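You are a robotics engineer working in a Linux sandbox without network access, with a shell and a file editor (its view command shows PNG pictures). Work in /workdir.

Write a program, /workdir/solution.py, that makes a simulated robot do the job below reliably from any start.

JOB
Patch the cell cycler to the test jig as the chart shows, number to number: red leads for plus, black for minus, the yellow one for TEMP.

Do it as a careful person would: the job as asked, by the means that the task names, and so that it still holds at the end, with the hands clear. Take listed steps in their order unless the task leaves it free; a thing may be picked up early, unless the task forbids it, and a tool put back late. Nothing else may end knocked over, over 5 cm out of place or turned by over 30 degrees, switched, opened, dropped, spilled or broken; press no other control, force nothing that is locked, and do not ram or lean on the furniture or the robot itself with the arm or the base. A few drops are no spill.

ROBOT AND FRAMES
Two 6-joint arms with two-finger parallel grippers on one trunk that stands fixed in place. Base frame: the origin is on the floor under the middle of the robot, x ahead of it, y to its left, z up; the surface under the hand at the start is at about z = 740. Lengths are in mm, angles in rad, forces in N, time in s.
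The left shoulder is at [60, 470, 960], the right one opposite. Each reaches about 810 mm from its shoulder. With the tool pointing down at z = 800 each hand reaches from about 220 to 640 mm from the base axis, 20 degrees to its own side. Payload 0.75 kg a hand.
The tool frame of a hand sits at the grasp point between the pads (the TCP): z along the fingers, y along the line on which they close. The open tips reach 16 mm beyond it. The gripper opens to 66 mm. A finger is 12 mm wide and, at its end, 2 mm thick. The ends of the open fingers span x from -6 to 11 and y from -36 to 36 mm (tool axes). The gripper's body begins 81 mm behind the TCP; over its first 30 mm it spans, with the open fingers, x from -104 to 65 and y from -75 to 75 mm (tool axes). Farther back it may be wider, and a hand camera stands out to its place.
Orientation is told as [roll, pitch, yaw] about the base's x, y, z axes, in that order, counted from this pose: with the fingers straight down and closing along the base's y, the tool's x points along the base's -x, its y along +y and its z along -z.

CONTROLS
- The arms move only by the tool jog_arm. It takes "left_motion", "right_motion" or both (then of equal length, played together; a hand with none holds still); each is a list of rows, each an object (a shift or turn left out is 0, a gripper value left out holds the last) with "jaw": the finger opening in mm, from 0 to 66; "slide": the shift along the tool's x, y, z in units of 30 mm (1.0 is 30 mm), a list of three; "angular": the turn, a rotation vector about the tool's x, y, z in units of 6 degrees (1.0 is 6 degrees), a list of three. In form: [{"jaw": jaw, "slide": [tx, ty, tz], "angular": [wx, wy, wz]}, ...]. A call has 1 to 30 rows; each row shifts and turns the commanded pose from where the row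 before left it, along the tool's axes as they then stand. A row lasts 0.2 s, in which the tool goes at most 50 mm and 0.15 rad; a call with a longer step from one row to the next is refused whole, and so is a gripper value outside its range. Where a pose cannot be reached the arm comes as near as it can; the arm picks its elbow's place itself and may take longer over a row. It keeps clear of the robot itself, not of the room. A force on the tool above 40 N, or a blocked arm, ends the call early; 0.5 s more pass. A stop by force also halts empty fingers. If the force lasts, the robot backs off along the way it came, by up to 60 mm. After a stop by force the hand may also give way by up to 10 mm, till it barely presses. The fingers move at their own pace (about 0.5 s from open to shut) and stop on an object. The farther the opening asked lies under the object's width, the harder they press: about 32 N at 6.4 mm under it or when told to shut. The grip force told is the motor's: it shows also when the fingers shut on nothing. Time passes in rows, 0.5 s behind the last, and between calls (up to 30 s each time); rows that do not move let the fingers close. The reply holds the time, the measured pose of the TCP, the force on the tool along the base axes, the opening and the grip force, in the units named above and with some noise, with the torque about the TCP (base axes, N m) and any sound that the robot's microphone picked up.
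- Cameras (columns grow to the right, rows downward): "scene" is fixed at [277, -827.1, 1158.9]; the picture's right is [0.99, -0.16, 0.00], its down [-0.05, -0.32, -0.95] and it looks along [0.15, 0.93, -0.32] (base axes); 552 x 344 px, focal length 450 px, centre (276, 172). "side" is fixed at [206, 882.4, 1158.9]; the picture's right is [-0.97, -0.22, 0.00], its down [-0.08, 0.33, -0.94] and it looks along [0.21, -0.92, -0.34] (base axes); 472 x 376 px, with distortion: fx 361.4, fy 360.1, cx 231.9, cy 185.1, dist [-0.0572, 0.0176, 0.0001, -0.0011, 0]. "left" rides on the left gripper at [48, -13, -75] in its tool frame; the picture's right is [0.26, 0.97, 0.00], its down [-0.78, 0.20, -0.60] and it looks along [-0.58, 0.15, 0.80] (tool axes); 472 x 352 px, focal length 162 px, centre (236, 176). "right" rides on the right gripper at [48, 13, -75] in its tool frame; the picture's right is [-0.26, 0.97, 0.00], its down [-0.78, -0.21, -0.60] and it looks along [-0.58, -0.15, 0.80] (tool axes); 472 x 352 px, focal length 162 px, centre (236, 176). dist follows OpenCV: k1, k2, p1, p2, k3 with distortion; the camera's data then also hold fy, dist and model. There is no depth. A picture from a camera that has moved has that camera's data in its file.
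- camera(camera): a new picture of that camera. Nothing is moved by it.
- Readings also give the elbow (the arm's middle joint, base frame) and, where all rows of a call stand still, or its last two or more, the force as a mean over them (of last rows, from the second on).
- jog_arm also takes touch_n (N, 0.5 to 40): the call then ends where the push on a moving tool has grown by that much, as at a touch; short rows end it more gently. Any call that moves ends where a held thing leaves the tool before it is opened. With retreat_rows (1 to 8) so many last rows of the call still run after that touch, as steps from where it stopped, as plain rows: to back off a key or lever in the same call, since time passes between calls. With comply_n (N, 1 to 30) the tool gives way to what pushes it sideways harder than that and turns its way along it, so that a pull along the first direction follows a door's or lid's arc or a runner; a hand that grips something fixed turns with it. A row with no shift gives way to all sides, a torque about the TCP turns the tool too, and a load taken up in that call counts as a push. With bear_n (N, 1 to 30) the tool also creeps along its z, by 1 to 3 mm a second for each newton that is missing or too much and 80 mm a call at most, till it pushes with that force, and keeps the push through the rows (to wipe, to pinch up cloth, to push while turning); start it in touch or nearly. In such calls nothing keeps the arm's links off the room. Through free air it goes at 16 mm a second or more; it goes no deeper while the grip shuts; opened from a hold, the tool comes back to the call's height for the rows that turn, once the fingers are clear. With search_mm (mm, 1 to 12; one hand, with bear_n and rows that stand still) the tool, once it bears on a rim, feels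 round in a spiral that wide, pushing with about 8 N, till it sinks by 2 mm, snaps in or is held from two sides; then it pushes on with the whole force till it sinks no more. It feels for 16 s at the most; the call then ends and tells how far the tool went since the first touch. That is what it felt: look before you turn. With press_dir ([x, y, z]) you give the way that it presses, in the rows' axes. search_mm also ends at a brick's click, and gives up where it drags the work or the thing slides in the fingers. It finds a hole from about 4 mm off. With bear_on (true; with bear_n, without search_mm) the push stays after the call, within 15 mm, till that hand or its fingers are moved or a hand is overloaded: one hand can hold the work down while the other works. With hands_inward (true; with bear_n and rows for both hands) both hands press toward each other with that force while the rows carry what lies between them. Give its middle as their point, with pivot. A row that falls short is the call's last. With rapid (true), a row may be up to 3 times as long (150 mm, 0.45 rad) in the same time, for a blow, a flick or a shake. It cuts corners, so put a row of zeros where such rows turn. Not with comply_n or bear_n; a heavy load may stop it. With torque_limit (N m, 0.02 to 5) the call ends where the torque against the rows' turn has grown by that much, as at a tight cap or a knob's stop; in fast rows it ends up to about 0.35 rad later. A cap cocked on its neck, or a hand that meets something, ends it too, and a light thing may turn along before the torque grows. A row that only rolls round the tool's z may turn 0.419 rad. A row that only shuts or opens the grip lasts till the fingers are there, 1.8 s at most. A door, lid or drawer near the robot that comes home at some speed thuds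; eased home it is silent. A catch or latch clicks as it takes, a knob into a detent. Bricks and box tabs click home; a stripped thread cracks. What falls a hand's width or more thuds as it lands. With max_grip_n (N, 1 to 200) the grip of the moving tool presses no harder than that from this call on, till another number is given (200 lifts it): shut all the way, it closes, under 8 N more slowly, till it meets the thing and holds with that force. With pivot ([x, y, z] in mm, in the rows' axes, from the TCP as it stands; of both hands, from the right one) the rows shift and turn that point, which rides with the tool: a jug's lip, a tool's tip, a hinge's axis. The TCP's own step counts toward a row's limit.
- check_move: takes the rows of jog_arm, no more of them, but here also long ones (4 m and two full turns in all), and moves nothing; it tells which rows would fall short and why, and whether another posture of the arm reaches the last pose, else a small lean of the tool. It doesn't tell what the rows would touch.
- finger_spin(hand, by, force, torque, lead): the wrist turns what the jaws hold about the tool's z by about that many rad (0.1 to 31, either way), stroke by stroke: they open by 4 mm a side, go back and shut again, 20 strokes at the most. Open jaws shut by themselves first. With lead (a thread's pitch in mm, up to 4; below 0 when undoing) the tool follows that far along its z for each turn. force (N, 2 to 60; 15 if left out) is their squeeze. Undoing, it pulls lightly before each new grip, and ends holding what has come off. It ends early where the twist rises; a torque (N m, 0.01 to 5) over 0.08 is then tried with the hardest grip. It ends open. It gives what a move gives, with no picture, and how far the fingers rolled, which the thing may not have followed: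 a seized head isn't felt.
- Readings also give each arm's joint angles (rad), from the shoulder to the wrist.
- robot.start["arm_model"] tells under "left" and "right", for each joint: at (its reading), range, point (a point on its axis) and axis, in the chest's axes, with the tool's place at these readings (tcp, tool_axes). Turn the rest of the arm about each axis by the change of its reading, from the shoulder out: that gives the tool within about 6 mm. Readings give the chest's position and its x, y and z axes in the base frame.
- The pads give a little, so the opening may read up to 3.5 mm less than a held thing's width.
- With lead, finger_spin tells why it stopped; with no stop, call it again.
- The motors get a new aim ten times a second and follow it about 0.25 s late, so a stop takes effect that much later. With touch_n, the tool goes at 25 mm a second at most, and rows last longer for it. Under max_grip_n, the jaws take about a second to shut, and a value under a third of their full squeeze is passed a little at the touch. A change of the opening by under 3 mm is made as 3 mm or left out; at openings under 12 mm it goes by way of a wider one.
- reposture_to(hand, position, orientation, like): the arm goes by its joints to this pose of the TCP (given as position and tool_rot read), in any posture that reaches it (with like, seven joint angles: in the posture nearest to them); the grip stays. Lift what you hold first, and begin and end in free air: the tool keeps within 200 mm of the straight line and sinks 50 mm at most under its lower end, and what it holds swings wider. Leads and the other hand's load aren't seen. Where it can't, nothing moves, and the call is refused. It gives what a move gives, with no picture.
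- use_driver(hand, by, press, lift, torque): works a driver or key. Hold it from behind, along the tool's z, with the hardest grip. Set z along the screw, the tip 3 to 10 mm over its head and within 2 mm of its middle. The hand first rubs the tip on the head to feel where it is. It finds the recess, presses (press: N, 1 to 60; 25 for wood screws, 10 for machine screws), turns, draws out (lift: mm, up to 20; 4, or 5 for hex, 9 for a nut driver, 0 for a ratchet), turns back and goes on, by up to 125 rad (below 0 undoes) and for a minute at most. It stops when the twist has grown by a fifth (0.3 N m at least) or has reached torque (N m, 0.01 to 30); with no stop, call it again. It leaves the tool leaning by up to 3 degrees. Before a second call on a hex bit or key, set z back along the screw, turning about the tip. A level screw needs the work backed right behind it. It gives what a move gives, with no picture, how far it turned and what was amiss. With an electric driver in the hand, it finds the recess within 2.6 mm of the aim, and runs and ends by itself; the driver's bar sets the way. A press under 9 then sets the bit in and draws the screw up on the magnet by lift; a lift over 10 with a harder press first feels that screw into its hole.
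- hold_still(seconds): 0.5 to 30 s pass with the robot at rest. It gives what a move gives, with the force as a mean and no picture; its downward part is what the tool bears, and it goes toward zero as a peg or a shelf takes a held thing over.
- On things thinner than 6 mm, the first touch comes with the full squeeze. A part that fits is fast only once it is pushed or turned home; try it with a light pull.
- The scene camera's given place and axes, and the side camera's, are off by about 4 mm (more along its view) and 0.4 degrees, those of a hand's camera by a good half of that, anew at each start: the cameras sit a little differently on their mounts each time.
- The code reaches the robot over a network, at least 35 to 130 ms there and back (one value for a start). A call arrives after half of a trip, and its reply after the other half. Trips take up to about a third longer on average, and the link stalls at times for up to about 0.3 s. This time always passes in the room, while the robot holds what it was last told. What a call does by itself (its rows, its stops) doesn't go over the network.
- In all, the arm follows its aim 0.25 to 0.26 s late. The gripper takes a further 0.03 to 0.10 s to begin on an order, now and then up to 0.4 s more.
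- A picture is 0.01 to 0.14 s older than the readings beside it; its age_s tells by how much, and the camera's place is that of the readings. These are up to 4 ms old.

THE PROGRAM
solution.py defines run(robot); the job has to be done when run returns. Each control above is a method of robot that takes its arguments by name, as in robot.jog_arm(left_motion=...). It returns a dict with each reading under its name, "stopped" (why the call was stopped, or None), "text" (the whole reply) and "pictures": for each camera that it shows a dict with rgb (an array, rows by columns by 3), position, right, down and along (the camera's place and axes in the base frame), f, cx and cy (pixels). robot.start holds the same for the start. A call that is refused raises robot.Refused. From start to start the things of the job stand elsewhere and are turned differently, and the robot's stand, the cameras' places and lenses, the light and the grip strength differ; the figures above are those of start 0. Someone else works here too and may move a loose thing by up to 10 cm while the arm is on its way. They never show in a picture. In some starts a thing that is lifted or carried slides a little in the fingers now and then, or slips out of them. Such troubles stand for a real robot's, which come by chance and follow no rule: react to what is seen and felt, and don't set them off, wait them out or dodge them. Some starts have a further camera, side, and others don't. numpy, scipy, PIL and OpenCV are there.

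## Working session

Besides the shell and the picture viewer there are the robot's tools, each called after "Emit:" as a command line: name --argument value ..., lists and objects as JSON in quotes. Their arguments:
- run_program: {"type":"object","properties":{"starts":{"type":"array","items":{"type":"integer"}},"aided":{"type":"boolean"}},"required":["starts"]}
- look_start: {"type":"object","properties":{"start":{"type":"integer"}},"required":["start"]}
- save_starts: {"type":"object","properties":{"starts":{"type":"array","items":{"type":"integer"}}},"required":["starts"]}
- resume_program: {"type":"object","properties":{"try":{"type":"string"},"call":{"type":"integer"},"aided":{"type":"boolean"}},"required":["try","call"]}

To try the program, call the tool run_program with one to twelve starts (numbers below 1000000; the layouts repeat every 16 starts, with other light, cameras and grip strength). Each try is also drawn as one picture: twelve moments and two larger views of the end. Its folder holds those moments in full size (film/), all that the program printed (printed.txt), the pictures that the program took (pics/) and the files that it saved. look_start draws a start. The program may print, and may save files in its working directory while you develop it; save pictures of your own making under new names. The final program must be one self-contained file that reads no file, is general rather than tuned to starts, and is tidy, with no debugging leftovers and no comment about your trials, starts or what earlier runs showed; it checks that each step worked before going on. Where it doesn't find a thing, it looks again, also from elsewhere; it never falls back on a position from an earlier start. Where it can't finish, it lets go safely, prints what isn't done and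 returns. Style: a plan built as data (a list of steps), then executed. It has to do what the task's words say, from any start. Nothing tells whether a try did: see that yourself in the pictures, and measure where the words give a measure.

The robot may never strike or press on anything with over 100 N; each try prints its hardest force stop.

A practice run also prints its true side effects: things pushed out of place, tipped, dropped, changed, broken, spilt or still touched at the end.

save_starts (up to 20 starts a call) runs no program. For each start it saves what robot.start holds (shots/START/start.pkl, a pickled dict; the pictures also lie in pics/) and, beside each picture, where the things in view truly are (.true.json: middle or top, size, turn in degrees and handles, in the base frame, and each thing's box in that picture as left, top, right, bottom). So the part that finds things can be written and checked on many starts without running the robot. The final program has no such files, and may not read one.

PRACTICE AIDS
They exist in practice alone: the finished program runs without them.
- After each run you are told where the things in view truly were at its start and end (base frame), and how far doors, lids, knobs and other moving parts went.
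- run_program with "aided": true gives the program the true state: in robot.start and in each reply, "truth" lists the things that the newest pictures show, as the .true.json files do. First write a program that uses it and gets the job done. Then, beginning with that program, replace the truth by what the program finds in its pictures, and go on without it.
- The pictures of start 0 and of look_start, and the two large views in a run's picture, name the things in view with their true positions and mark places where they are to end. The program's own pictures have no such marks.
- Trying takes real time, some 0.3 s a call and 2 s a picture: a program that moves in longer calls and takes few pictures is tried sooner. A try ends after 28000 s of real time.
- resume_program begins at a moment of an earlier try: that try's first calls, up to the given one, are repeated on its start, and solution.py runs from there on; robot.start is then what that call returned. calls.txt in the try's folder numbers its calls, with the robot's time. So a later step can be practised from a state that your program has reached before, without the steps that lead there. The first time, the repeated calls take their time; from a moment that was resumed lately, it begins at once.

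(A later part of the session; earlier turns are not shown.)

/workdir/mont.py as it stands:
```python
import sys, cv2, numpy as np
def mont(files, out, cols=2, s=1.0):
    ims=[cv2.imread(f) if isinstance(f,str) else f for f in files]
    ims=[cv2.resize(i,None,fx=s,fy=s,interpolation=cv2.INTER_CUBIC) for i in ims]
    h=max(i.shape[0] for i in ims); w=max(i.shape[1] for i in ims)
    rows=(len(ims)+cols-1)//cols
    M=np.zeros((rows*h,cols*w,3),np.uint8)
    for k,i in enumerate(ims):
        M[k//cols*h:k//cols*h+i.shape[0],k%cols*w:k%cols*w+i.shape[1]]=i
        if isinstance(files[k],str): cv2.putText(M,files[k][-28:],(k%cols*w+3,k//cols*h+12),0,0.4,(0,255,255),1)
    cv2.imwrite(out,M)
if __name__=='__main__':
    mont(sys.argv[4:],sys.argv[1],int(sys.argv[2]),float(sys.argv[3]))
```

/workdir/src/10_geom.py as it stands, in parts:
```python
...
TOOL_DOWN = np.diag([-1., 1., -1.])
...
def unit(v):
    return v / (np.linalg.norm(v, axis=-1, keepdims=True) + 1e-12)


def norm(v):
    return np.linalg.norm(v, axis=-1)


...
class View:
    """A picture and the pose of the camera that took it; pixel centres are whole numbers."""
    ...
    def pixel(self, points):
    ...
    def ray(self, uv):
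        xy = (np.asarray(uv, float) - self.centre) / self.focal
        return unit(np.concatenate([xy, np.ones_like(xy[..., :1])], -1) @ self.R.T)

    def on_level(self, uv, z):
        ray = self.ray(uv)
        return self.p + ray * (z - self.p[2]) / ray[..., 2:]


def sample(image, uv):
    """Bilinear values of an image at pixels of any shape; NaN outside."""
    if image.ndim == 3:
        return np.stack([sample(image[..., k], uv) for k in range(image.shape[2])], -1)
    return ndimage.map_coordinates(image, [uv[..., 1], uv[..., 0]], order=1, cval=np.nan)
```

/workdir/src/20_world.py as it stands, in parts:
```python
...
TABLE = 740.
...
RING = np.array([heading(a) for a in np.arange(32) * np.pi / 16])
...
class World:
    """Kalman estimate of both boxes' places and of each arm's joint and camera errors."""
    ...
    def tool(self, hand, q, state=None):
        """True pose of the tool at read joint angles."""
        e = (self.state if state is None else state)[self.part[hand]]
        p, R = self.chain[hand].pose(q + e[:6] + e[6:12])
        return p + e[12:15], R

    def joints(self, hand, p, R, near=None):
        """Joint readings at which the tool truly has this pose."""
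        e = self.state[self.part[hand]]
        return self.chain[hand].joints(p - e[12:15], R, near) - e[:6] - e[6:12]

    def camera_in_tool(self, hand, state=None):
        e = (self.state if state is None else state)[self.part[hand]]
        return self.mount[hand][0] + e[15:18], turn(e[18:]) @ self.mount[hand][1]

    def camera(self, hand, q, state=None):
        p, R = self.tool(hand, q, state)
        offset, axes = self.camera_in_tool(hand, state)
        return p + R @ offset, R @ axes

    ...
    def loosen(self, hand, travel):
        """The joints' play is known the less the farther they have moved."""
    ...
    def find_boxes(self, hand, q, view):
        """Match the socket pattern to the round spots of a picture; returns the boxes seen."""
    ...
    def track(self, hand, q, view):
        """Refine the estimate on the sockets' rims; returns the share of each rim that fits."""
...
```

View /workdir/v/a.png

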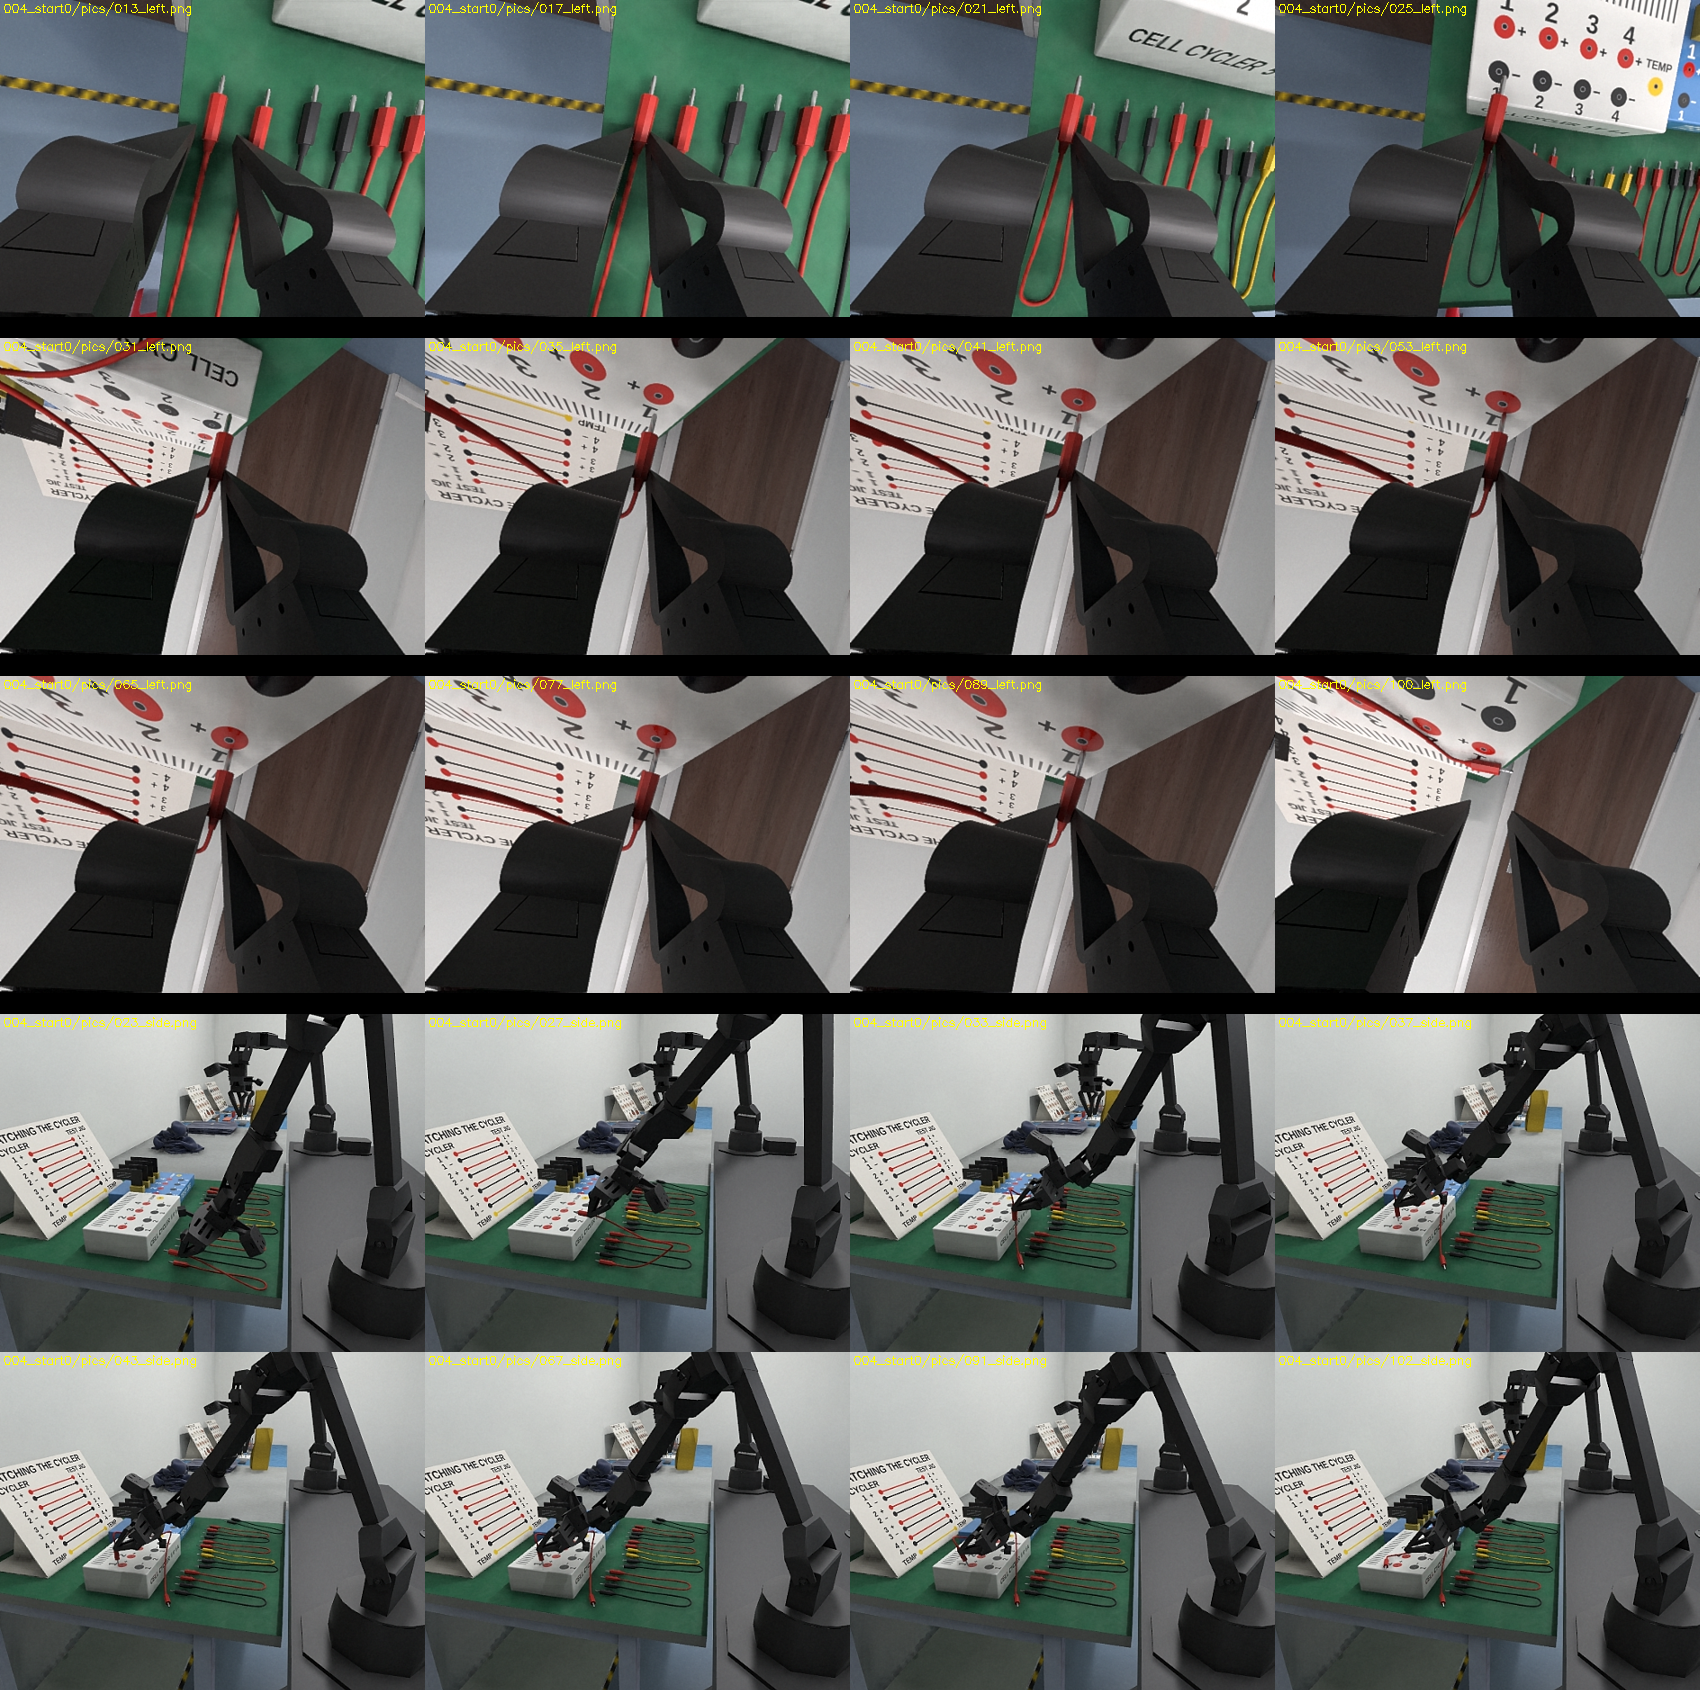

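```bash
cd /workdir && python3 - <<'E'
import cv2,glob,numpy as np
from mont import mont
ims=[cv2.imread(f'runs/004_start0/pics/{n:03d}_left.png')[40:190,190:340] for n in (13,17,21,25,35,53)]
mont(ims,'v/a.png',3,4)
E
```

```text
(no output)
```

View /workdir/v/a.png

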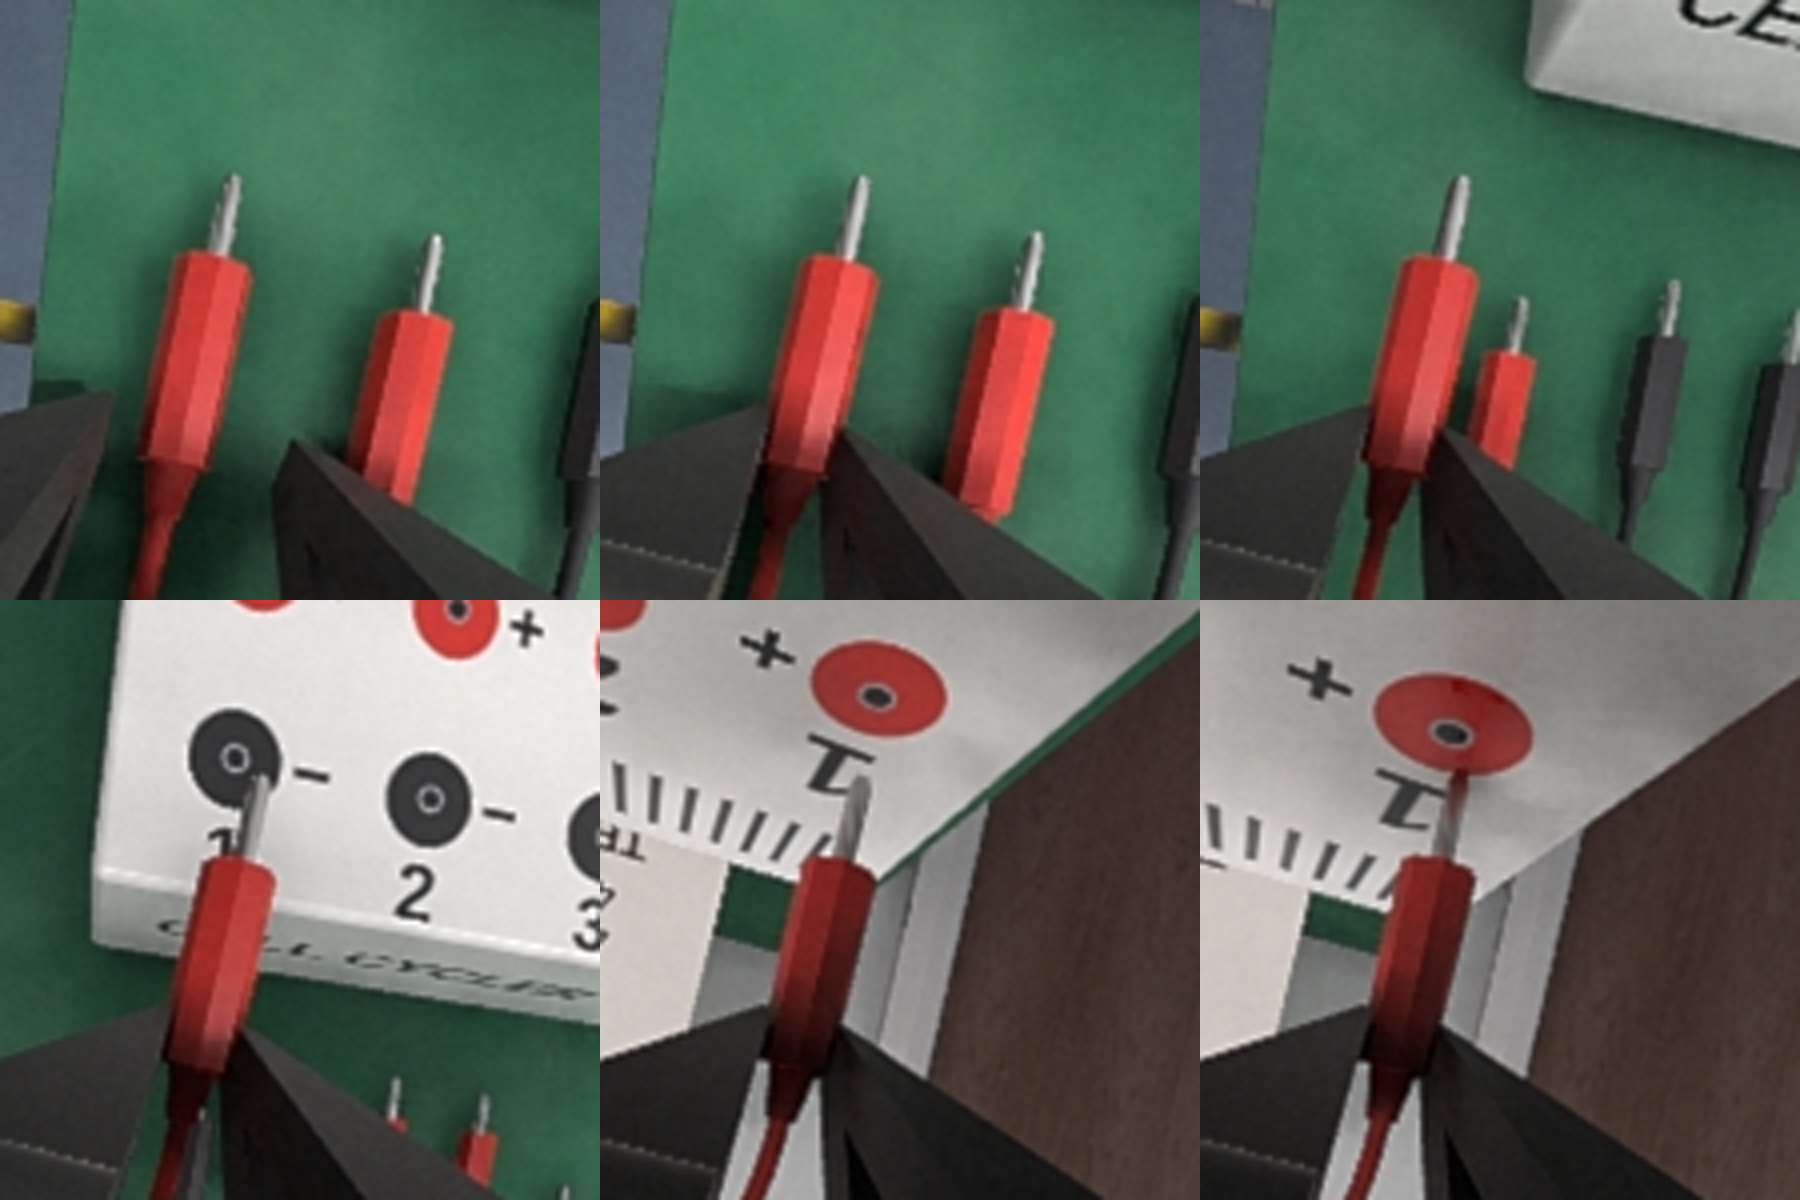

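```bash
cd /workdir && python3 - <<'E'
import cv2,glob,numpy as np,pickle
from mont import mont
L=pickle.load(open('runs/003_start0/log.pkl','rb'))
P=[o['pictures']['left']['rgb'] for t,o in L if t=='cam' and 'left' in o['pictures']]
ims=[]
for p in (P[0],P[1],P[2],P[3]):
    im=cv2.resize((255*(p[120:,:,::-1]/255.)**.55).astype(np.uint8),None,fx=2,fy=2,interpolation=cv2.INTER_CUBIC)
    for x in range(0,472,50):cv2.line(im,(2*x,0),(2*x,8),(0,255,255));cv2.putText(im,str(x),(2*x,20),0,.4,(0,0,255))
    ims.append(im)
mont(ims,'v/a.png',2,1)
E
```

```text
(no output)
```

View /workdir/v/a.png

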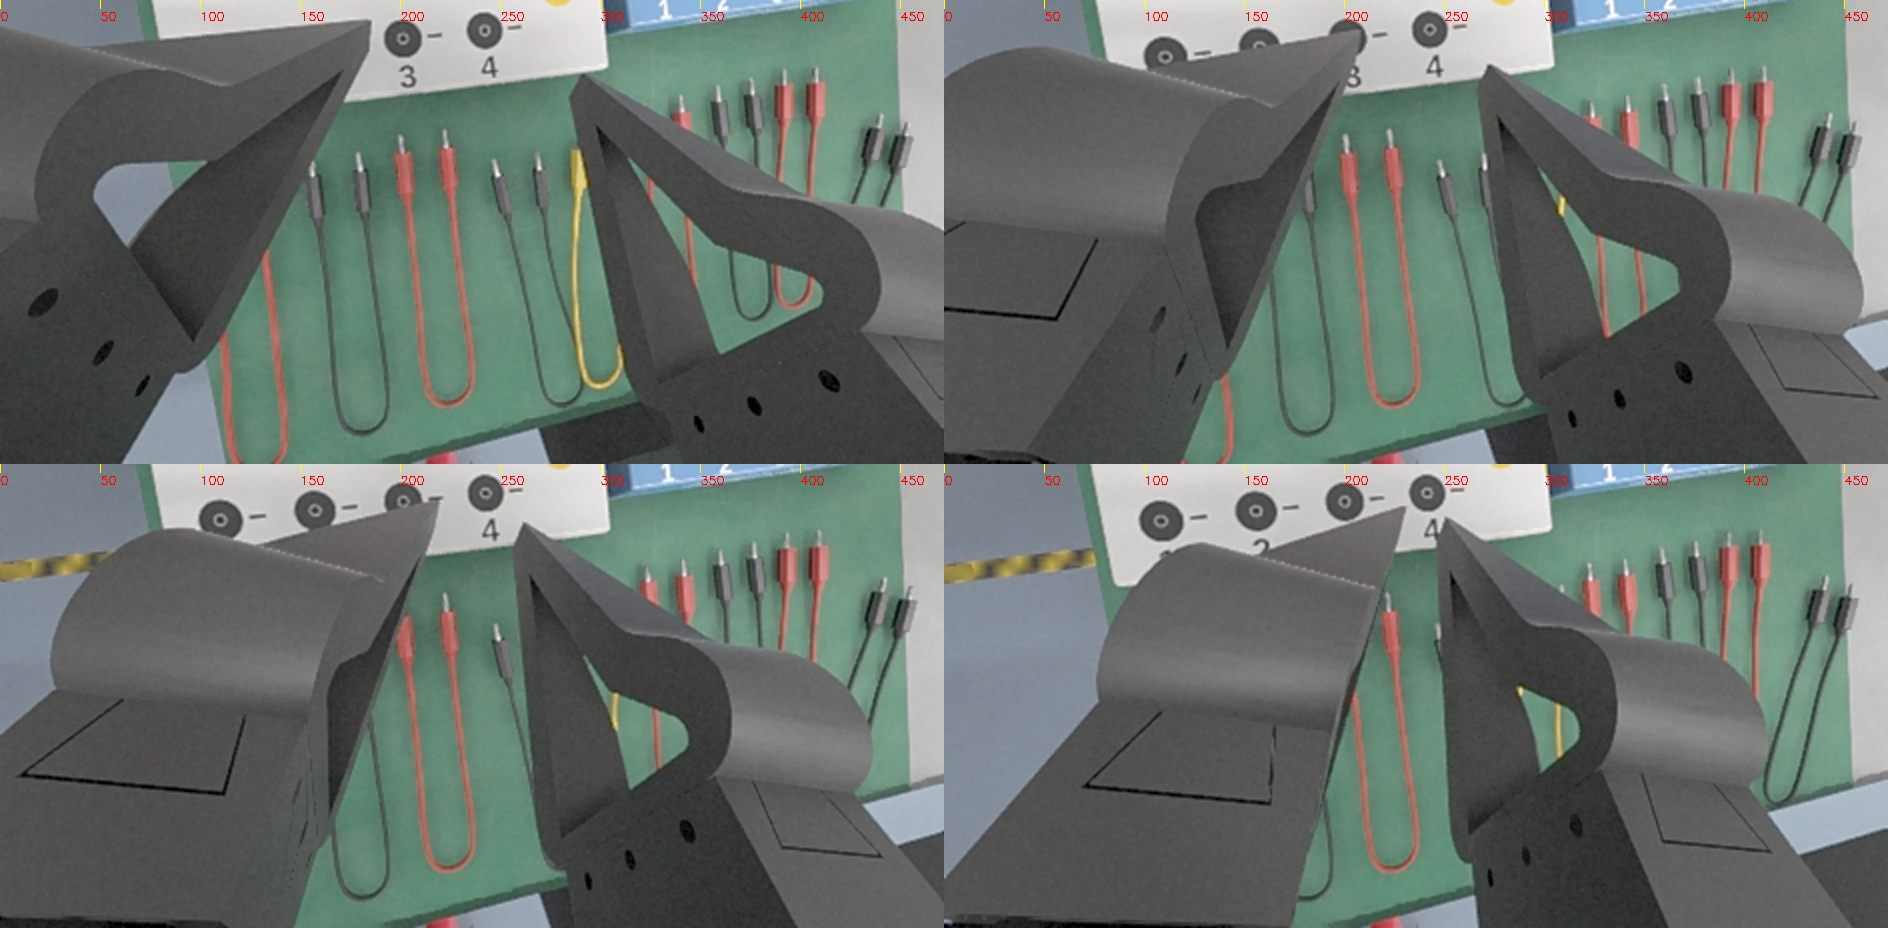

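```bash
cd /workdir && cat src/10_geom.py src/20_world.py > lib.py && python3 - <<'E'
from lib import *
import pickle
np.set_printoptions(precision=1,suppress=True)
st=pickle.load(open('shots/0/start.pkl','rb'));W=World(st)
v=View(st['pictures']['left'],(W.mount['left'][0]+[1.3,-1.3,.5],W.mount['left'][1]))
off={66:(0,0),40:(944,0),26:(0,464),12:(944,464)}
D={'L tip':(-1,[(370,21),(1360,30),(438,501),(1405,507)]),'L kink':(-1,[(232,85),(1277,107),(382,581),(1376,590)]),'L kink out':(-1,[(85,47),(1135,72),(268,545),(1265,556)]),'L bulge in':(-1,[(40,220),(1167,240),(310,715),(1333,730)]),'L bulge out':(-1,[None,None,(57,689),(1102,702)]),
'R tip':(1,[(585,73),(1490,65),(524,523),(1446,518)]),'R tipb':(1,[(571,100),(1478,91),(515,550),(1438,545)]),'R kink':(1,[(735,190),(1610,178),(627,632),(1530,626)]),'R kink out':(1,[(815,197),(1692,187),(705,641),(1615,632)]),'R bulge in':(1,[(862,330),(1715,320),(715,775),(1602,765)]),'R bulge out':(1,[None,(1843,335),(855,795),(1750,790)]),'R base':(1,[(640,402),(1530,402),(552,868),(1460,860)]),'R bulge top':(1,[(881,280),(1731,268),(732,725),(1617,715)]),'R hole':(1,[(830,381),(1684,371),(687,831),(1576,825)])}
for k,(s,P) in D.items():
    o=[(w,(np.array(p)-off[w]+.5)/2-.5+[0,120]) for w,p in zip(off,P) if p]
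    r=least_squares(lambda x:np.concatenate([v.pixel(x+s*w/2*Y)-u for w,u in o]),[10,0,-20.]);print(k,r.x,r.fun.std().round(2))
E
```

```text
L tip [ 8.  -0.2 16.2] 0.33
L kink [ 18.5  -5.9 -37.9] 0.35
L kink out [ 21.2 -21.2 -39.2] 2.4
L bulge in [ 19.5  -7.8 -59.2] 0.78
L bulge out [ 19.5 -26.3 -59.6] 0.01
R tip [ 9.1  0.1 12.9] 0.21
R tipb [-1.8  1.1 14.8] 0.23
R kink [ 19.1   6.1 -39.4] 0.34
R kink out [ 22.   17.6 -41. ] 0.94
R bulge in [ 19.3   7.8 -59.6] 0.61
R bulge out [ 18.2  28.2 -59.3] 0.46
R base [-27.8   9.6 -57.3] 1.22
R bulge top [ 24.6   7.5 -56.7] 0.64
R hole [ 12.1   7.8 -62.6] 0.21
```

```bash
cd /workdir && sed -i "s/^BOX_TOP = .*/BOX_TOP = {'cycler': TABLE + 67.5, 'jig': TABLE + 42.5}/" src/20_world.py && cat > src/30_plugs.py <<'E'
# ---------------------------------------------------------------- seeing plugs

PIN_TIP, BODY_FRONT, BODY_BACK, PLUG_END = 26., 12., -18., -26.   # along a plug, from its middle
PLUG_RADIUS = 6.2
LYING = 6.

# A finger as two convex pieces: tool x, distance outward from the pad, tool z.
FINGER = [np.array(piece, float) for piece in (
    [(8, 0, 16), (-4, 0, 16), (8, 2.5, 16), (-4, 2.5, 16), (19, 5.5, -38), (19, 22, -38),
     (-29, 8, -57), (-29, 28, -57), (12, 8, -60), (12, 28, -60)],
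    [(19, 5.5, -38), (19, 24, -38), (26, 6, -47), (26, 28, -47), (27, 7, -56), (27, 30, -56),
     (20, 8, -80), (20, 30, -80), (-29, 8, -57), (-29, 28, -57), (-29, 8, -100), (-29, 30, -100)])]

# Template points (along, across) in groups: on the plug, then beside it.
_ALONG = np.linspace(-15, 9, 5)
PLUG_PARTS = [[(s, -3.8) for s in _ALONG], [(s, 3.8) for s in _ALONG], [(s, 0) for s in _ALONG],
              [(s, 0) for s in (-18, -20, -22, -24, -26)], [(9.5, t) for t in (-3.5, -2, 0, 2, 3.5)],
              [(s, -9) for s in _ALONG], [(s, 9) for s in _ALONG],
              [(15.5, -4.6), (15.5, 4.6), (19, -4.6), (19, 4.6), (30, 0)],
              [(-23, -6.5), (-23, 6.5), (-27, -6), (-27, 6), (-25, 6.5)]]
PLUG_TEMPLATE = np.array(PLUG_PARTS, float)
ON_PLUG = np.arange(len(PLUG_PARTS)) < 5


def ramp(value, low, high):
    return np.clip((value - low) / (high - low), 0, 1)


def colour_maps(rgb):
    """For each lead colour, how much every pixel looks like it (0 to 1)."""
    r, g, b = np.moveaxis(cv2.GaussianBlur(rgb, (0, 0), .6) + 6, -1, 0)
    value = np.maximum(np.maximum(r, g), b)
    return {'red': ramp(r / g, 1.15, 1.6) * ramp(r / b, 1.1, 1.4) * ramp((g - b) / np.maximum(r - b, 1), .5, .3),
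            'yellow': ramp(g / b, 1.2, 1.55) * ramp(r / g, .85, 1.) * ramp((g - b) / np.maximum(r - b, 1), .35, .55),
            'black': (ramp(g / r, 1.5, 1.22) * ramp(r / g, 1.5, 1.25) * ramp(b / r, 1.7, 1.4)
                      * ramp(g / b, 1.4, 1.2) * ramp(value, 135, 95))}


def finger_mask(view, camera, opening):
    """Pixels that the hand's own fingers cover."""
    near = View(view.picture, camera)
    mask = np.zeros(view.rgb.shape[:2], np.uint8)
    for side in (-1, 1):
        for piece in FINGER:
            corners = near.pixel((piece + opening / 2 * Y) * [1, side, 1])
            cv2.fillConvexPoly(mask, cv2.convexHull(np.round(corners).astype(np.int32)), 1)
    return cv2.dilate(mask, np.ones((7, 7), np.uint8)) > 0


class HandView(View):
    """A hand camera's picture with colour maps in which the fingers are left out."""

    def __init__(self, picture, pose, camera, opening):
        super().__init__(picture, pose)
        self.hidden = finger_mask(self, camera, opening)
        self.like = {colour: np.where(self.hidden, np.nan, like).astype(np.float32)
                     for colour, like in colour_maps(self.rgb).items()}


class Plug:
    def __init__(self, colour, centre, axis, score=0.):
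        self.colour, self.centre, self.axis, self.score = colour, centre, axis, score

    def at(self, along):
        return self.centre + along * self.axis

    @property
    def yaw(self):
        return np.arctan2(self.axis[1], self.axis[0])


def template_score(view, colour, centres, axes):
    """How well plugs at these poses match the picture (0 to 1); NaN where too little shows."""
    across = unit(np.cross(axes, centres - view.p))
    points = (centres[:, None, None] + PLUG_TEMPLATE[..., :1] * axes[:, None, None]
              + PLUG_TEMPLATE[..., 1:] * across[:, None, None])
    like = sample(view.like[colour], view.pixel(points))
    agree = np.where(ON_PLUG[:, None], like, 1 - like)
    parts = np.nan_to_num(agree, nan=.6).mean(-1)
    score = np.exp(np.log(.05 + .95 * parts).mean(-1) * 1.5)
    return np.where(np.isfinite(like).mean((1, 2)) > .5, score, np.nan)


def plug_outline(view, centre, axis):
    """Pixels on a plug's outline and their outward normals: sides, collar, then front face."""
    across = unit(np.cross(axis, centre - view.p))
    facing = np.cross(axis, across)
    points, outward = [], []
    for side in (-1, 1):
        for along, radius in [(s, PLUG_RADIUS) for s in np.linspace(-15, 9, 9)] + [(-21, 4.1), (-24, 3.3)]:
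            points.append(centre + along * axis + side * radius * across)
            outward.append(side * across)
    front = centre + BODY_FRONT * axis
    lip = -np.sign((view.p - front) @ axis)
    for t in (-4.6, -4., -3.4, -2.9, 2.9, 3.4, 4., 4.6):
        points.append(front + t * across + lip * np.sqrt(PLUG_RADIUS ** 2 - t * t) * facing)
        outward.append(axis)
    uv = view.pixel(np.array(points))
    along_edge = view.pixel(np.array(points) + np.cross(outward, facing)) - uv
    normal = unit(along_edge[:, ::-1] * [1, -1])
    normal *= np.sign(((view.pixel(np.array(points) + outward) - uv) * normal).sum(1, keepdims=True))
    return uv, normal


def plug_edges(view, plug, reach):
    """The picture's edges next to a plug's outline: which points have one, pixel and normal."""
    uv, normal = plug_outline(view, plug.centre, plug.axis)
    steps = np.arange(-reach - 1.5, reach + 1.51, .25)
    line = uv[:, None] + steps[:, None] * normal[:, None]
    rgb, like = np.nan_to_num(sample(view.rgb, line)), sample(view.like[plug.colour], line)
    valid = np.isfinite(like).all(1)
    like = np.nan_to_num(like)
    contrast, fall, steps = norm(rgb[:, 9:-3] - rgb[:, 3:-9]), like[:, :-12] - like[:, 12:], steps[6:-6]
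    strength = np.sqrt(contrast) * np.maximum(fall, 0)
    peak = strength.argmax(1)
    rows = np.arange(len(uv))
    valid &= (fall[rows, peak] > .35) & (contrast[rows, peak] > 8)
    weight = np.maximum(contrast - .5 * contrast[rows, peak][:, None], 0) * (abs(steps - steps[peak][:, None]) < 1.3)
    shift = weight @ steps / (weight.sum(1) + 1e-9)
    return valid, (uv + shift[:, None] * normal)[valid], normal[valid]


def fit_plug(views, plug, prior):
    """Fit a plug's outline to pictures; prior(centre, axis) gives residuals in standard deviations.

    The result's score is the share of the outline that lies on an edge.
    """
    for reach in (4., 2.5, 1.5):
        edges = [plug_edges(view, plug, reach) for view in views]
        tips = np.linalg.svd(plug.axis[None])[2][1:]

        def moved(x):
            return plug.centre + x[:3], unit(plug.axis + x[3:] @ tips / 20)

        def gaps(x):
            return np.concatenate([((plug_outline(view, *moved(x))[0][valid] - uv) * normal).sum(1)
                                   for view, (valid, uv, normal) in zip(views, edges)])

        def misfit(x):
            r = gaps(x) / .4
            return np.r_[r / (1 + (r / reach) ** 2) ** .35, prior(*moved(x)), x / 15]

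        x = least_squares(misfit, np.zeros(5), method='lm', max_nfev=40).x
        plug = Plug(plug.colour, *moved(x), (abs(gaps(x)) < .9).sum() / sum(len(e[0]) for e in edges))
    return plug


def lying_prior(level, firmness=1.):
    return lambda centre, axis: firmness * np.array([(centre[2] - level - LYING) / .5, axis[2] / .03])


def find_plugs(view, colour, level, inside):
    """Plugs of one colour that lie on a level surface, at places for which inside() holds."""
    size = view.focal[0] / max(view.p[2] - level, 60)
    solid = cv2.blur(np.nan_to_num(view.like[colour]), (int(6 * size) | 1,) * 2) > .7
    stride = max(1, int(2.2 * size))
    seeds = np.argwhere(solid[::stride, ::stride])[:, ::-1] * stride
    seeds = view.on_level(seeds[view.ray(seeds)[:, 2] < -.45], level + LYING)
    seeds = seeds[inside(seeds)]
    halo = np.nan_to_num(sample(view.like[colour], view.pixel(seeds[:, None] + 14 * RING[::2]))).mean(1)
    seeds = seeds[halo < .7]
    if not len(seeds):
        return []
    centres, axes = np.repeat(seeds, len(RING), 0), np.tile(RING, (len(seeds), 1))
    score = np.nan_to_num(template_score(view, colour, centres, axes))
    plugs = []
    while score.max() > .45:
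        k = score.argmax()
        plug = fit_plug([view], Plug(colour, centres[k], axes[k]), lying_prior(level))
        match = np.nan_to_num(template_score(view, colour, plug.centre[None], plug.axis[None]))[0]
        offset = centres - centres[k]
        good = match > .5 and plug.score > .35
        if good:
            plug.score = (match + plug.score) / 2
            plugs.append(plug)
        score[(abs(offset @ axes[k]) < (24 if good else 5)) & (norm(np.cross(offset, axes[k])) < 8)] = 0
    return plugs


E
cat > dbg.py <<'E'
from lib import *
import pickle,time
from mont import mont
np.set_printoptions(precision=2,suppress=True,linewidth=200)
def draw(v,plugs,s=2,txt=None):
    im=cv2.resize(np.asarray(v.picture['rgb'])[...,::-1].copy(),None,fx=s,fy=s,interpolation=cv2.INTER_CUBIC)
    f=lambda u:tuple(np.round((np.asarray(u)+.5)*s-.5).astype(int).clip(-5000,5000).tolist())
    for p in plugs:
        for u in plug_outline(v,p.centre,p.axis)[0]:cv2.circle(im,f(u),0,(255,255,0),-1)
        cv2.circle(im,f(v.pixel(p.at(26))),2,(255,0,255),-1);cv2.putText(im,'%d'%(100*p.score),f(v.pixel(p.at(32))),0,.4,(0,255,255))
    if txt:cv2.putText(im,txt,(3,12),0,.45,(0,255,255))
    return im
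E
cat src/[123]*.py > lib.py; cat > t1.py <<'E'
from dbg import *
ims=[]
for run,s in (('003_start0',0),('003_start1',1)):
  st=pickle.load(open(f'shots/{s}/start.pkl','rb'));W=World(st);n={'left':0,'right':0};pq={}
  for t,o in pickle.load(open(f'runs/{run}/log.pkl','rb')):
    if t!='cam':prev=o;continue
    h,c=list(o['pictures'].items())[0];n[h]+=1
    if n[h]>24:continue
    q=W.chain[h].joints(np.array(prev[h+'_position']),Rotation.from_euler('xyz',prev[h+'_tool_rot']).as_matrix()@TOOL_DOWN)
    W.loosen(h,abs(q-pq.get(h,q)).max());pq[h]=q
    v=HandView(c,W.camera(h,q),W.camera_in_tool(h),prev[h+'_grip_width']);p0=W.tool(h,q)[0]
    if n[h] in(1,7,8):W.find_boxes(h,q,v)
    sh=W.track(h,q,v)
    if n[h] in(1,7,8,12,18,19,20,24):print(h,n[h],sum(sh.values()),W.tool(h,q)[0]-p0,W.state[:6],W.state[W.part[h]][[0,1,2,3,4,5]]*100,W.state[W.part[h]][12:18])
    if n[h] in(18,):
        t0=time.time();P=[p for col in('red','black','yellow') for p in find_plugs(v,col,TABLE,lambda p:(p[:,0]<480)&(p[:,0]>200))];print(time.time()-t0)
        for p in sorted(P,key=lambda p:-p.centre[1]):print('   ',p.colour,p.centre,np.degrees(p.yaw).round(),round(p.score,2))
        ims.append(draw(v,P))
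mont(ims,'v/a.png',2)
E
python3 t1.py
```

```text
left 1 15.1875 [ 5.66 -3.78  4.06] [539.05 212.76   0.02 573.88 -57.7    0.05] [-0.23  0.03 -0.18 -2.41 -3.44 -0.63] [-0.01  0.01 -0.19 -0.11 -0.02  0.16]
left 7 13.78125 [-0.1   0.84  0.29] [541.38 211.76   0.01 572.48 -59.21   0.04] [-0.34 -0.04 -0.05 -1.65 -3.93 -2.35] [-0.01  0.01 -0.01  0.97 -0.7   1.33]
left 8 9.84375 [0.33 0.02 0.04] [541.26 212.01   0.01 572.63 -58.87   0.04] [-0.34  0.02 -0.01 -1.81 -4.05 -2.15] [-0.01  0.01  0.08  1.04 -0.79  1.  ]
left 12 12.9375 [-0.14 -0.05  0.33] [540.98 212.91   0.01 573.12 -57.78   0.04] [-0.35 -0.02  0.1  -1.84 -3.98 -1.79] [-0.01  0.01  0.11  1.22 -1.04  0.71]
left 18 15.8125 [-0.23  0.24  0.24] [541.81 211.28   0.01 572.86 -59.57   0.04] [-0.23  0.48 -0.32 -1.81 -4.04 -2.05] [-0.01  0.01  0.69  1.6  -1.06  0.39]
13.995402097702026
    yellow [466.76 529.62 745.93] 90.0 0.7
    black [454.84 495.95 745.99] -94.0 0.45
    yellow [467.11 485.23 745.96] -89.0 0.83
    yellow [467.23 450.66 745.95] 91.0 0.79
    yellow [467.45 427.01 745.97] 90.0 0.74
    yellow [467.52 403.62 745.98] 91.0 0.75
    yellow [467.58 374.11 745.93] -91.0 0.86
    black [428.62 267.77 745.92] -2.0 0.81
    black [193.29 266.66 746.01] -94.0 0.65
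    black [427.71 234.96 745.91] -2.0 0.77
    red [412.24 206.04 745.97] 168.0 0.5
    red [436.5  201.52 745.91] -2.0 0.85
    red [435.88 169.76 745.9 ] -0.0 0.92
    red [410.42 167.31 745.97] -172.0 0.52
    black [407.1  128.14 745.93] -3.0 0.61
    black [383.12 124.72 745.99] -167.0 0.45
    yellow [247.05  80.06 745.94] 175.0 0.52
    yellow [235.45  71.76 745.95] -144.0 0.53
left 19 10.0 [ 0.   -0.4   0.53] [541.55 211.65   0.01 573.   -59.15   0.04] [-0.24  0.36 -0.24 -1.94 -4.09 -1.83] [-0.01  0.01  0.82  1.17 -1.07  0.8 ]
left 20 13.5 [-0.24 -0.65 -0.05] [541.47 211.56   0.01 573.01 -59.2    0.04] [-0.21  0.37 -0.24 -1.93 -4.11 -1.79] [-0.01  0.01  0.84  1.2  -1.11  0.76]
left 24 14.84375 [ 0.02 -0.47 -0.13] [541.31 211.61   0.01 573.04 -59.1    0.04] [-0.21  0.36 -0.21 -1.95 -4.17 -1.75] [-0.01  0.01  0.85  1.16 -1.11  0.74]
right 1 17.84375 [2.59 6.81 2.78] [539.4  208.14   0.   569.13 -62.76   0.03] [-0.68  0.03 -0.47  3.69 -3.76  8.04] [ 0.04  0.01 -0.08  0.07  0.    0.19]
right 7 17.3125 [ 0.34 -2.17 -0.74] [538.64 206.29  -0.   567.41 -64.48   0.03] [-0.78 -0.29  0.5   3.03 -4.3   9.09] [ 0.06  0.14  0.2  -0.45 -0.66 -0.95]
right 8 8.0625 [ 0.2   0.22 -0.07] [538.59 206.38  -0.   567.3  -64.38   0.03] [-0.75 -0.34  0.46  3.01 -4.25  9.16] [ 0.06  0.05 -0.14 -0.47 -0.79 -0.82]
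right 12 12.15625 [-0.06 -0.21  0.42] [538.94 207.02  -0.   568.   -63.75   0.03] [-0.92 -0.28  0.27  3.05 -4.12  8.8 ] [ 0.06  0.07 -0.   -0.59 -1.59 -0.48]
right 18 7.6875 [ 0.05 -0.18  0.02] [539.2  207.57  -0.   568.49 -63.19   0.03] [-1.02 -0.13 -0.04  3.15 -3.87  8.48] [ 0.06  0.05  0.19 -0.77 -1.98 -0.24]
4.905952215194702
    black [423.73 231.24 745.85] -7.0 0.68
    black [424.38 231.17 745.85] -7.0 0.68
    red [432.56 203.14 745.87] -4.0 0.81
    red [432.79 203.11 745.87] -4.0 0.82
    red [432.98 200.02 745.84] -3.0 0.82
    red [431.79 166.84 745.83] -3.0 0.88
    red [426.46 166.71 745.86] 179.0 0.58
    black [394.32 127.44 745.92] -166.0 0.52
    black [402.9   96.13 745.85] -2.0 0.83
    yellow [413.3   63.64 745.85] -9.0 0.84
    yellow [417.17  29.83 745.85] -9.0 0.9
    red [432.51   1.92 745.85] 3.0 0.92
    red [432.03 -31.71 745.87] 3.0 0.89
    black [ 438.48 -100.56  745.94] -8.0 0.57
    red [ 442.92 -133.38  745.87] -4.0 0.9
    red [ 440.26 -166.71  745.88] -3.0 0.83
    red [ 416.43 -167.39  745.96] -173.0 0.52
    black [ 390.37 -227.42  745.86] -19.0 0.73
    black [ 373.95 -259.02  745.9 ] 148.0 0.49
right 19 5.90625 [0.01 0.28 0.9 ] [539.1  207.5   -0.   568.27 -63.27   0.03] [-0.99 -0.27  0.01  3.08 -3.87  8.58] [ 0.06 -0.01  0.09 -1.1  -2.01  0.18]
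right 20 7.5 [-0.14 -0.    0.21] [539.05 207.51  -0.   568.18 -63.25   0.03] [-0.98 -0.3   0.07  3.05 -3.93  8.63] [ 0.06 -0.07  0.14 -1.13 -2.12  0.19]
right 24 7.34375 [-0.19  0.14 -0.14] [539.03 207.57  -0.   568.02 -63.15   0.03] [-0.94 -0.35  0.11  3.06 -3.94  8.67] [ 0.06 -0.16  0.11 -1.12 -2.23  0.31]
left 1 14.96875 [2.48 1.47 3.53] [532.51 209.49  -0.03 536.13 -67.39  -0.08] [-0.02 -0.37 -0.26 -2.48  0.4  -1.93] [-0.   -0.    0.07  0.02  0.   -0.07]
left 7 11.34375 [1.1  3.62 1.88] [531.55 214.78   0.01 544.86 -61.99  -0.05] [ 0.36 -0.55 -0.18 -5.57  2.32  3.87] [-0.   -0.01  0.23  0.34 -0.51  0.13]
left 8 9.0 [ 0.19 -1.54 -1.54] [530.9  214.02   0.01 544.41 -62.71  -0.05] [ 0.65 -0.23 -0.19 -5.87  2.01  4.58] [-0.   -0.01  0.01  1.06 -0.86 -1.  ]
left 12 13.40625 [ 0.48 -0.15  0.31] [530.73 211.36   0.   542.6  -65.24  -0.05] [ 1.06  0.66 -0.82 -5.96  2.01  4.56] [-0.   -0.    0.64  1.25 -1.37 -2.52]
left 18 16.46875 [-0.17  0.03 -0.08] [530.41 211.05   0.   542.02 -65.57  -0.05] [ 1.16  0.8  -0.7  -5.88  1.86  4.56] [-0.   -0.    1.08  1.64 -1.4  -3.02]
6.437257766723633
    yellow [463.1  571.54 745.97] 88.0 0.76
    yellow [462.91 546.88 745.98] -90.0 0.69
    yellow [463.03 517.53 745.95] -91.0 0.67
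    yellow [462.89 499.33 745.98] -90.0 0.8
    yellow [462.93 472.32 746.  ] 91.0 0.58
    yellow [463.   442.39 746.01] -89.0 0.75
    yellow [463.01 424.12 746.03] -91.0 0.73
    yellow [463.01 397.63 746.  ] -91.0 0.72
    yellow [463.03 374.26 746.01] -90.0 0.93
    black [429.54 268.03 745.92] 172.0 0.68
    black [426.32 234.89 745.92] 174.0 0.7
    red [361.44 204.78 745.96] 165.0 0.53
    red [386.4  200.19 745.9 ] -4.0 0.98
    red [383.75 167.19 745.91] -4.0 0.9
    red [359.4  166.22 745.97] -175.0 0.51
    yellow [217.79  54.41 745.98] -141.0 0.53
left 19 6.125 [ 0.62  0.77 -1.4 ] [531.23 210.92  -0.   542.55 -65.71  -0.05] [ 1.06  0.99 -0.93 -5.82  1.97  4.31] [-0.   -0.    0.31  2.3  -1.39 -3.8 ]
left 20 10.375 [ 0.42  0.41 -0.38] [531.62 210.83  -0.   543.1  -65.78  -0.05] [ 1.    1.09 -1.05 -5.86  1.97  4.31] [-0.   -0.    0.33  2.35 -1.26 -3.82]
left 24 11.09375 [-0.19 -0.3   0.01] [531.63 210.77  -0.   543.24 -65.81  -0.05] [ 0.99  1.16 -1.09 -5.84  1.98  4.28] [-0.   -0.    0.61  2.35 -1.25 -3.78]
right 1 15.375 [-0.89  2.86 -0.28] [531.79 210.86   0.   543.49 -65.71  -0.05] [ 0.38  0.26 -0.31  0.18 -0.29  7.12] [-0.01  0.06 -0.11 -0.04 -0.16  0.14]
right 7 17.46875 [ 0.16 -0.29  0.03] [532.26 211.49   0.   544.33 -64.94  -0.05] [ 0.2   0.36 -0.95  0.89  0.07  6.18] [-0.01  0.13 -0.63 -0.55 -0.47  0.58]
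right 8 8.375 [ 0.35  0.56 -0.38] [532.49 211.74   0.   544.8  -64.68  -0.05] [ 0.09  0.51 -1.21  1.09  0.05  5.86] [-0.01  0.2  -0.7  -0.78 -0.55  0.47]
right 12 9.59375 [ 0.05 -0.18  0.07] [532.36 211.4    0.   544.53 -65.01  -0.05] [-0.02  0.55 -1.2   1.08 -0.08  5.9 ] [-0.    0.28 -0.53 -1.28 -0.39  0.17]
right 18 7.375 [-0.19 -0.06 -0.28] [532.29 211.16   0.   544.43 -65.31  -0.05] [ 0.01  0.61 -1.22  1.03 -0.03  5.98] [-0.    0.36 -0.68 -1.16 -0.04 -0.24]
7.8102452754974365
    red [372.96 206.45 745.98] 158.0 0.54
    red [385.99 203.19 745.98] -6.0 0.75
    red [383.82 167.16 745.84] -6.0 0.81
    red [380.79 166.32 745.99] -147.0 0.44
    black [435.84 133.57 745.8 ] -4.0 0.84
    black [433.39  99.63 745.81] -6.0 0.72
    yellow [404.4   64.68 745.87] -0.0 0.85
    yellow [404.41  64.68 745.87] 0.0 0.85
    yellow [384.3   60.31 745.94] -159.0 0.49
    yellow [405.46  31.87 745.87] 0.0 0.85
    yellow [405.49  31.87 745.87] 1.0 0.85
    red [391.39   5.87 745.96] 166.0 0.52
    red [412.06   3.26 745.83] -1.0 0.97
    red [413.24 -29.71 745.86] 4.0 0.92
    red [391.81 -34.17 745.97] -162.0 0.49
    black [427.14 -62.83 745.96] 0.0 0.58
    red [ 370.12 -120.28  745.98] 164.0 0.5
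    red [ 393.05 -127.25  745.87] -8.0 0.89
    red [ 387.94 -160.52  745.88] -10.0 0.93
    black [ 401.   -215.45  745.9 ] 18.0 0.97
    black [ 413.32 -246.92  745.86] 15.0 0.81
right 19 3.6875 [0.19 0.54 0.96] [532.2  210.76   0.   544.25 -65.72  -0.05] [ 0.04  0.54 -1.25  0.87  0.08  6.15] [-0.    0.47 -0.87 -1.54  0.39 -0.06]
right 20 6.59375 [-0.69 -0.14  0.48] [532.02 210.33   0.   543.91 -66.16  -0.05] [ 0.03  0.46 -0.98  0.87 -0.05  6.24] [ 0.    0.52 -0.12 -1.77  0.4   0.14]
right 24 6.0625 [-0.11  0.21 -0.14] [531.94 210.03   0.   543.79 -66.52  -0.05] [-0.01  0.32 -0.81  0.86 -0.12  6.24] [ 0.01  0.63 -0.12 -1.93  0.43  0.3 ]
```

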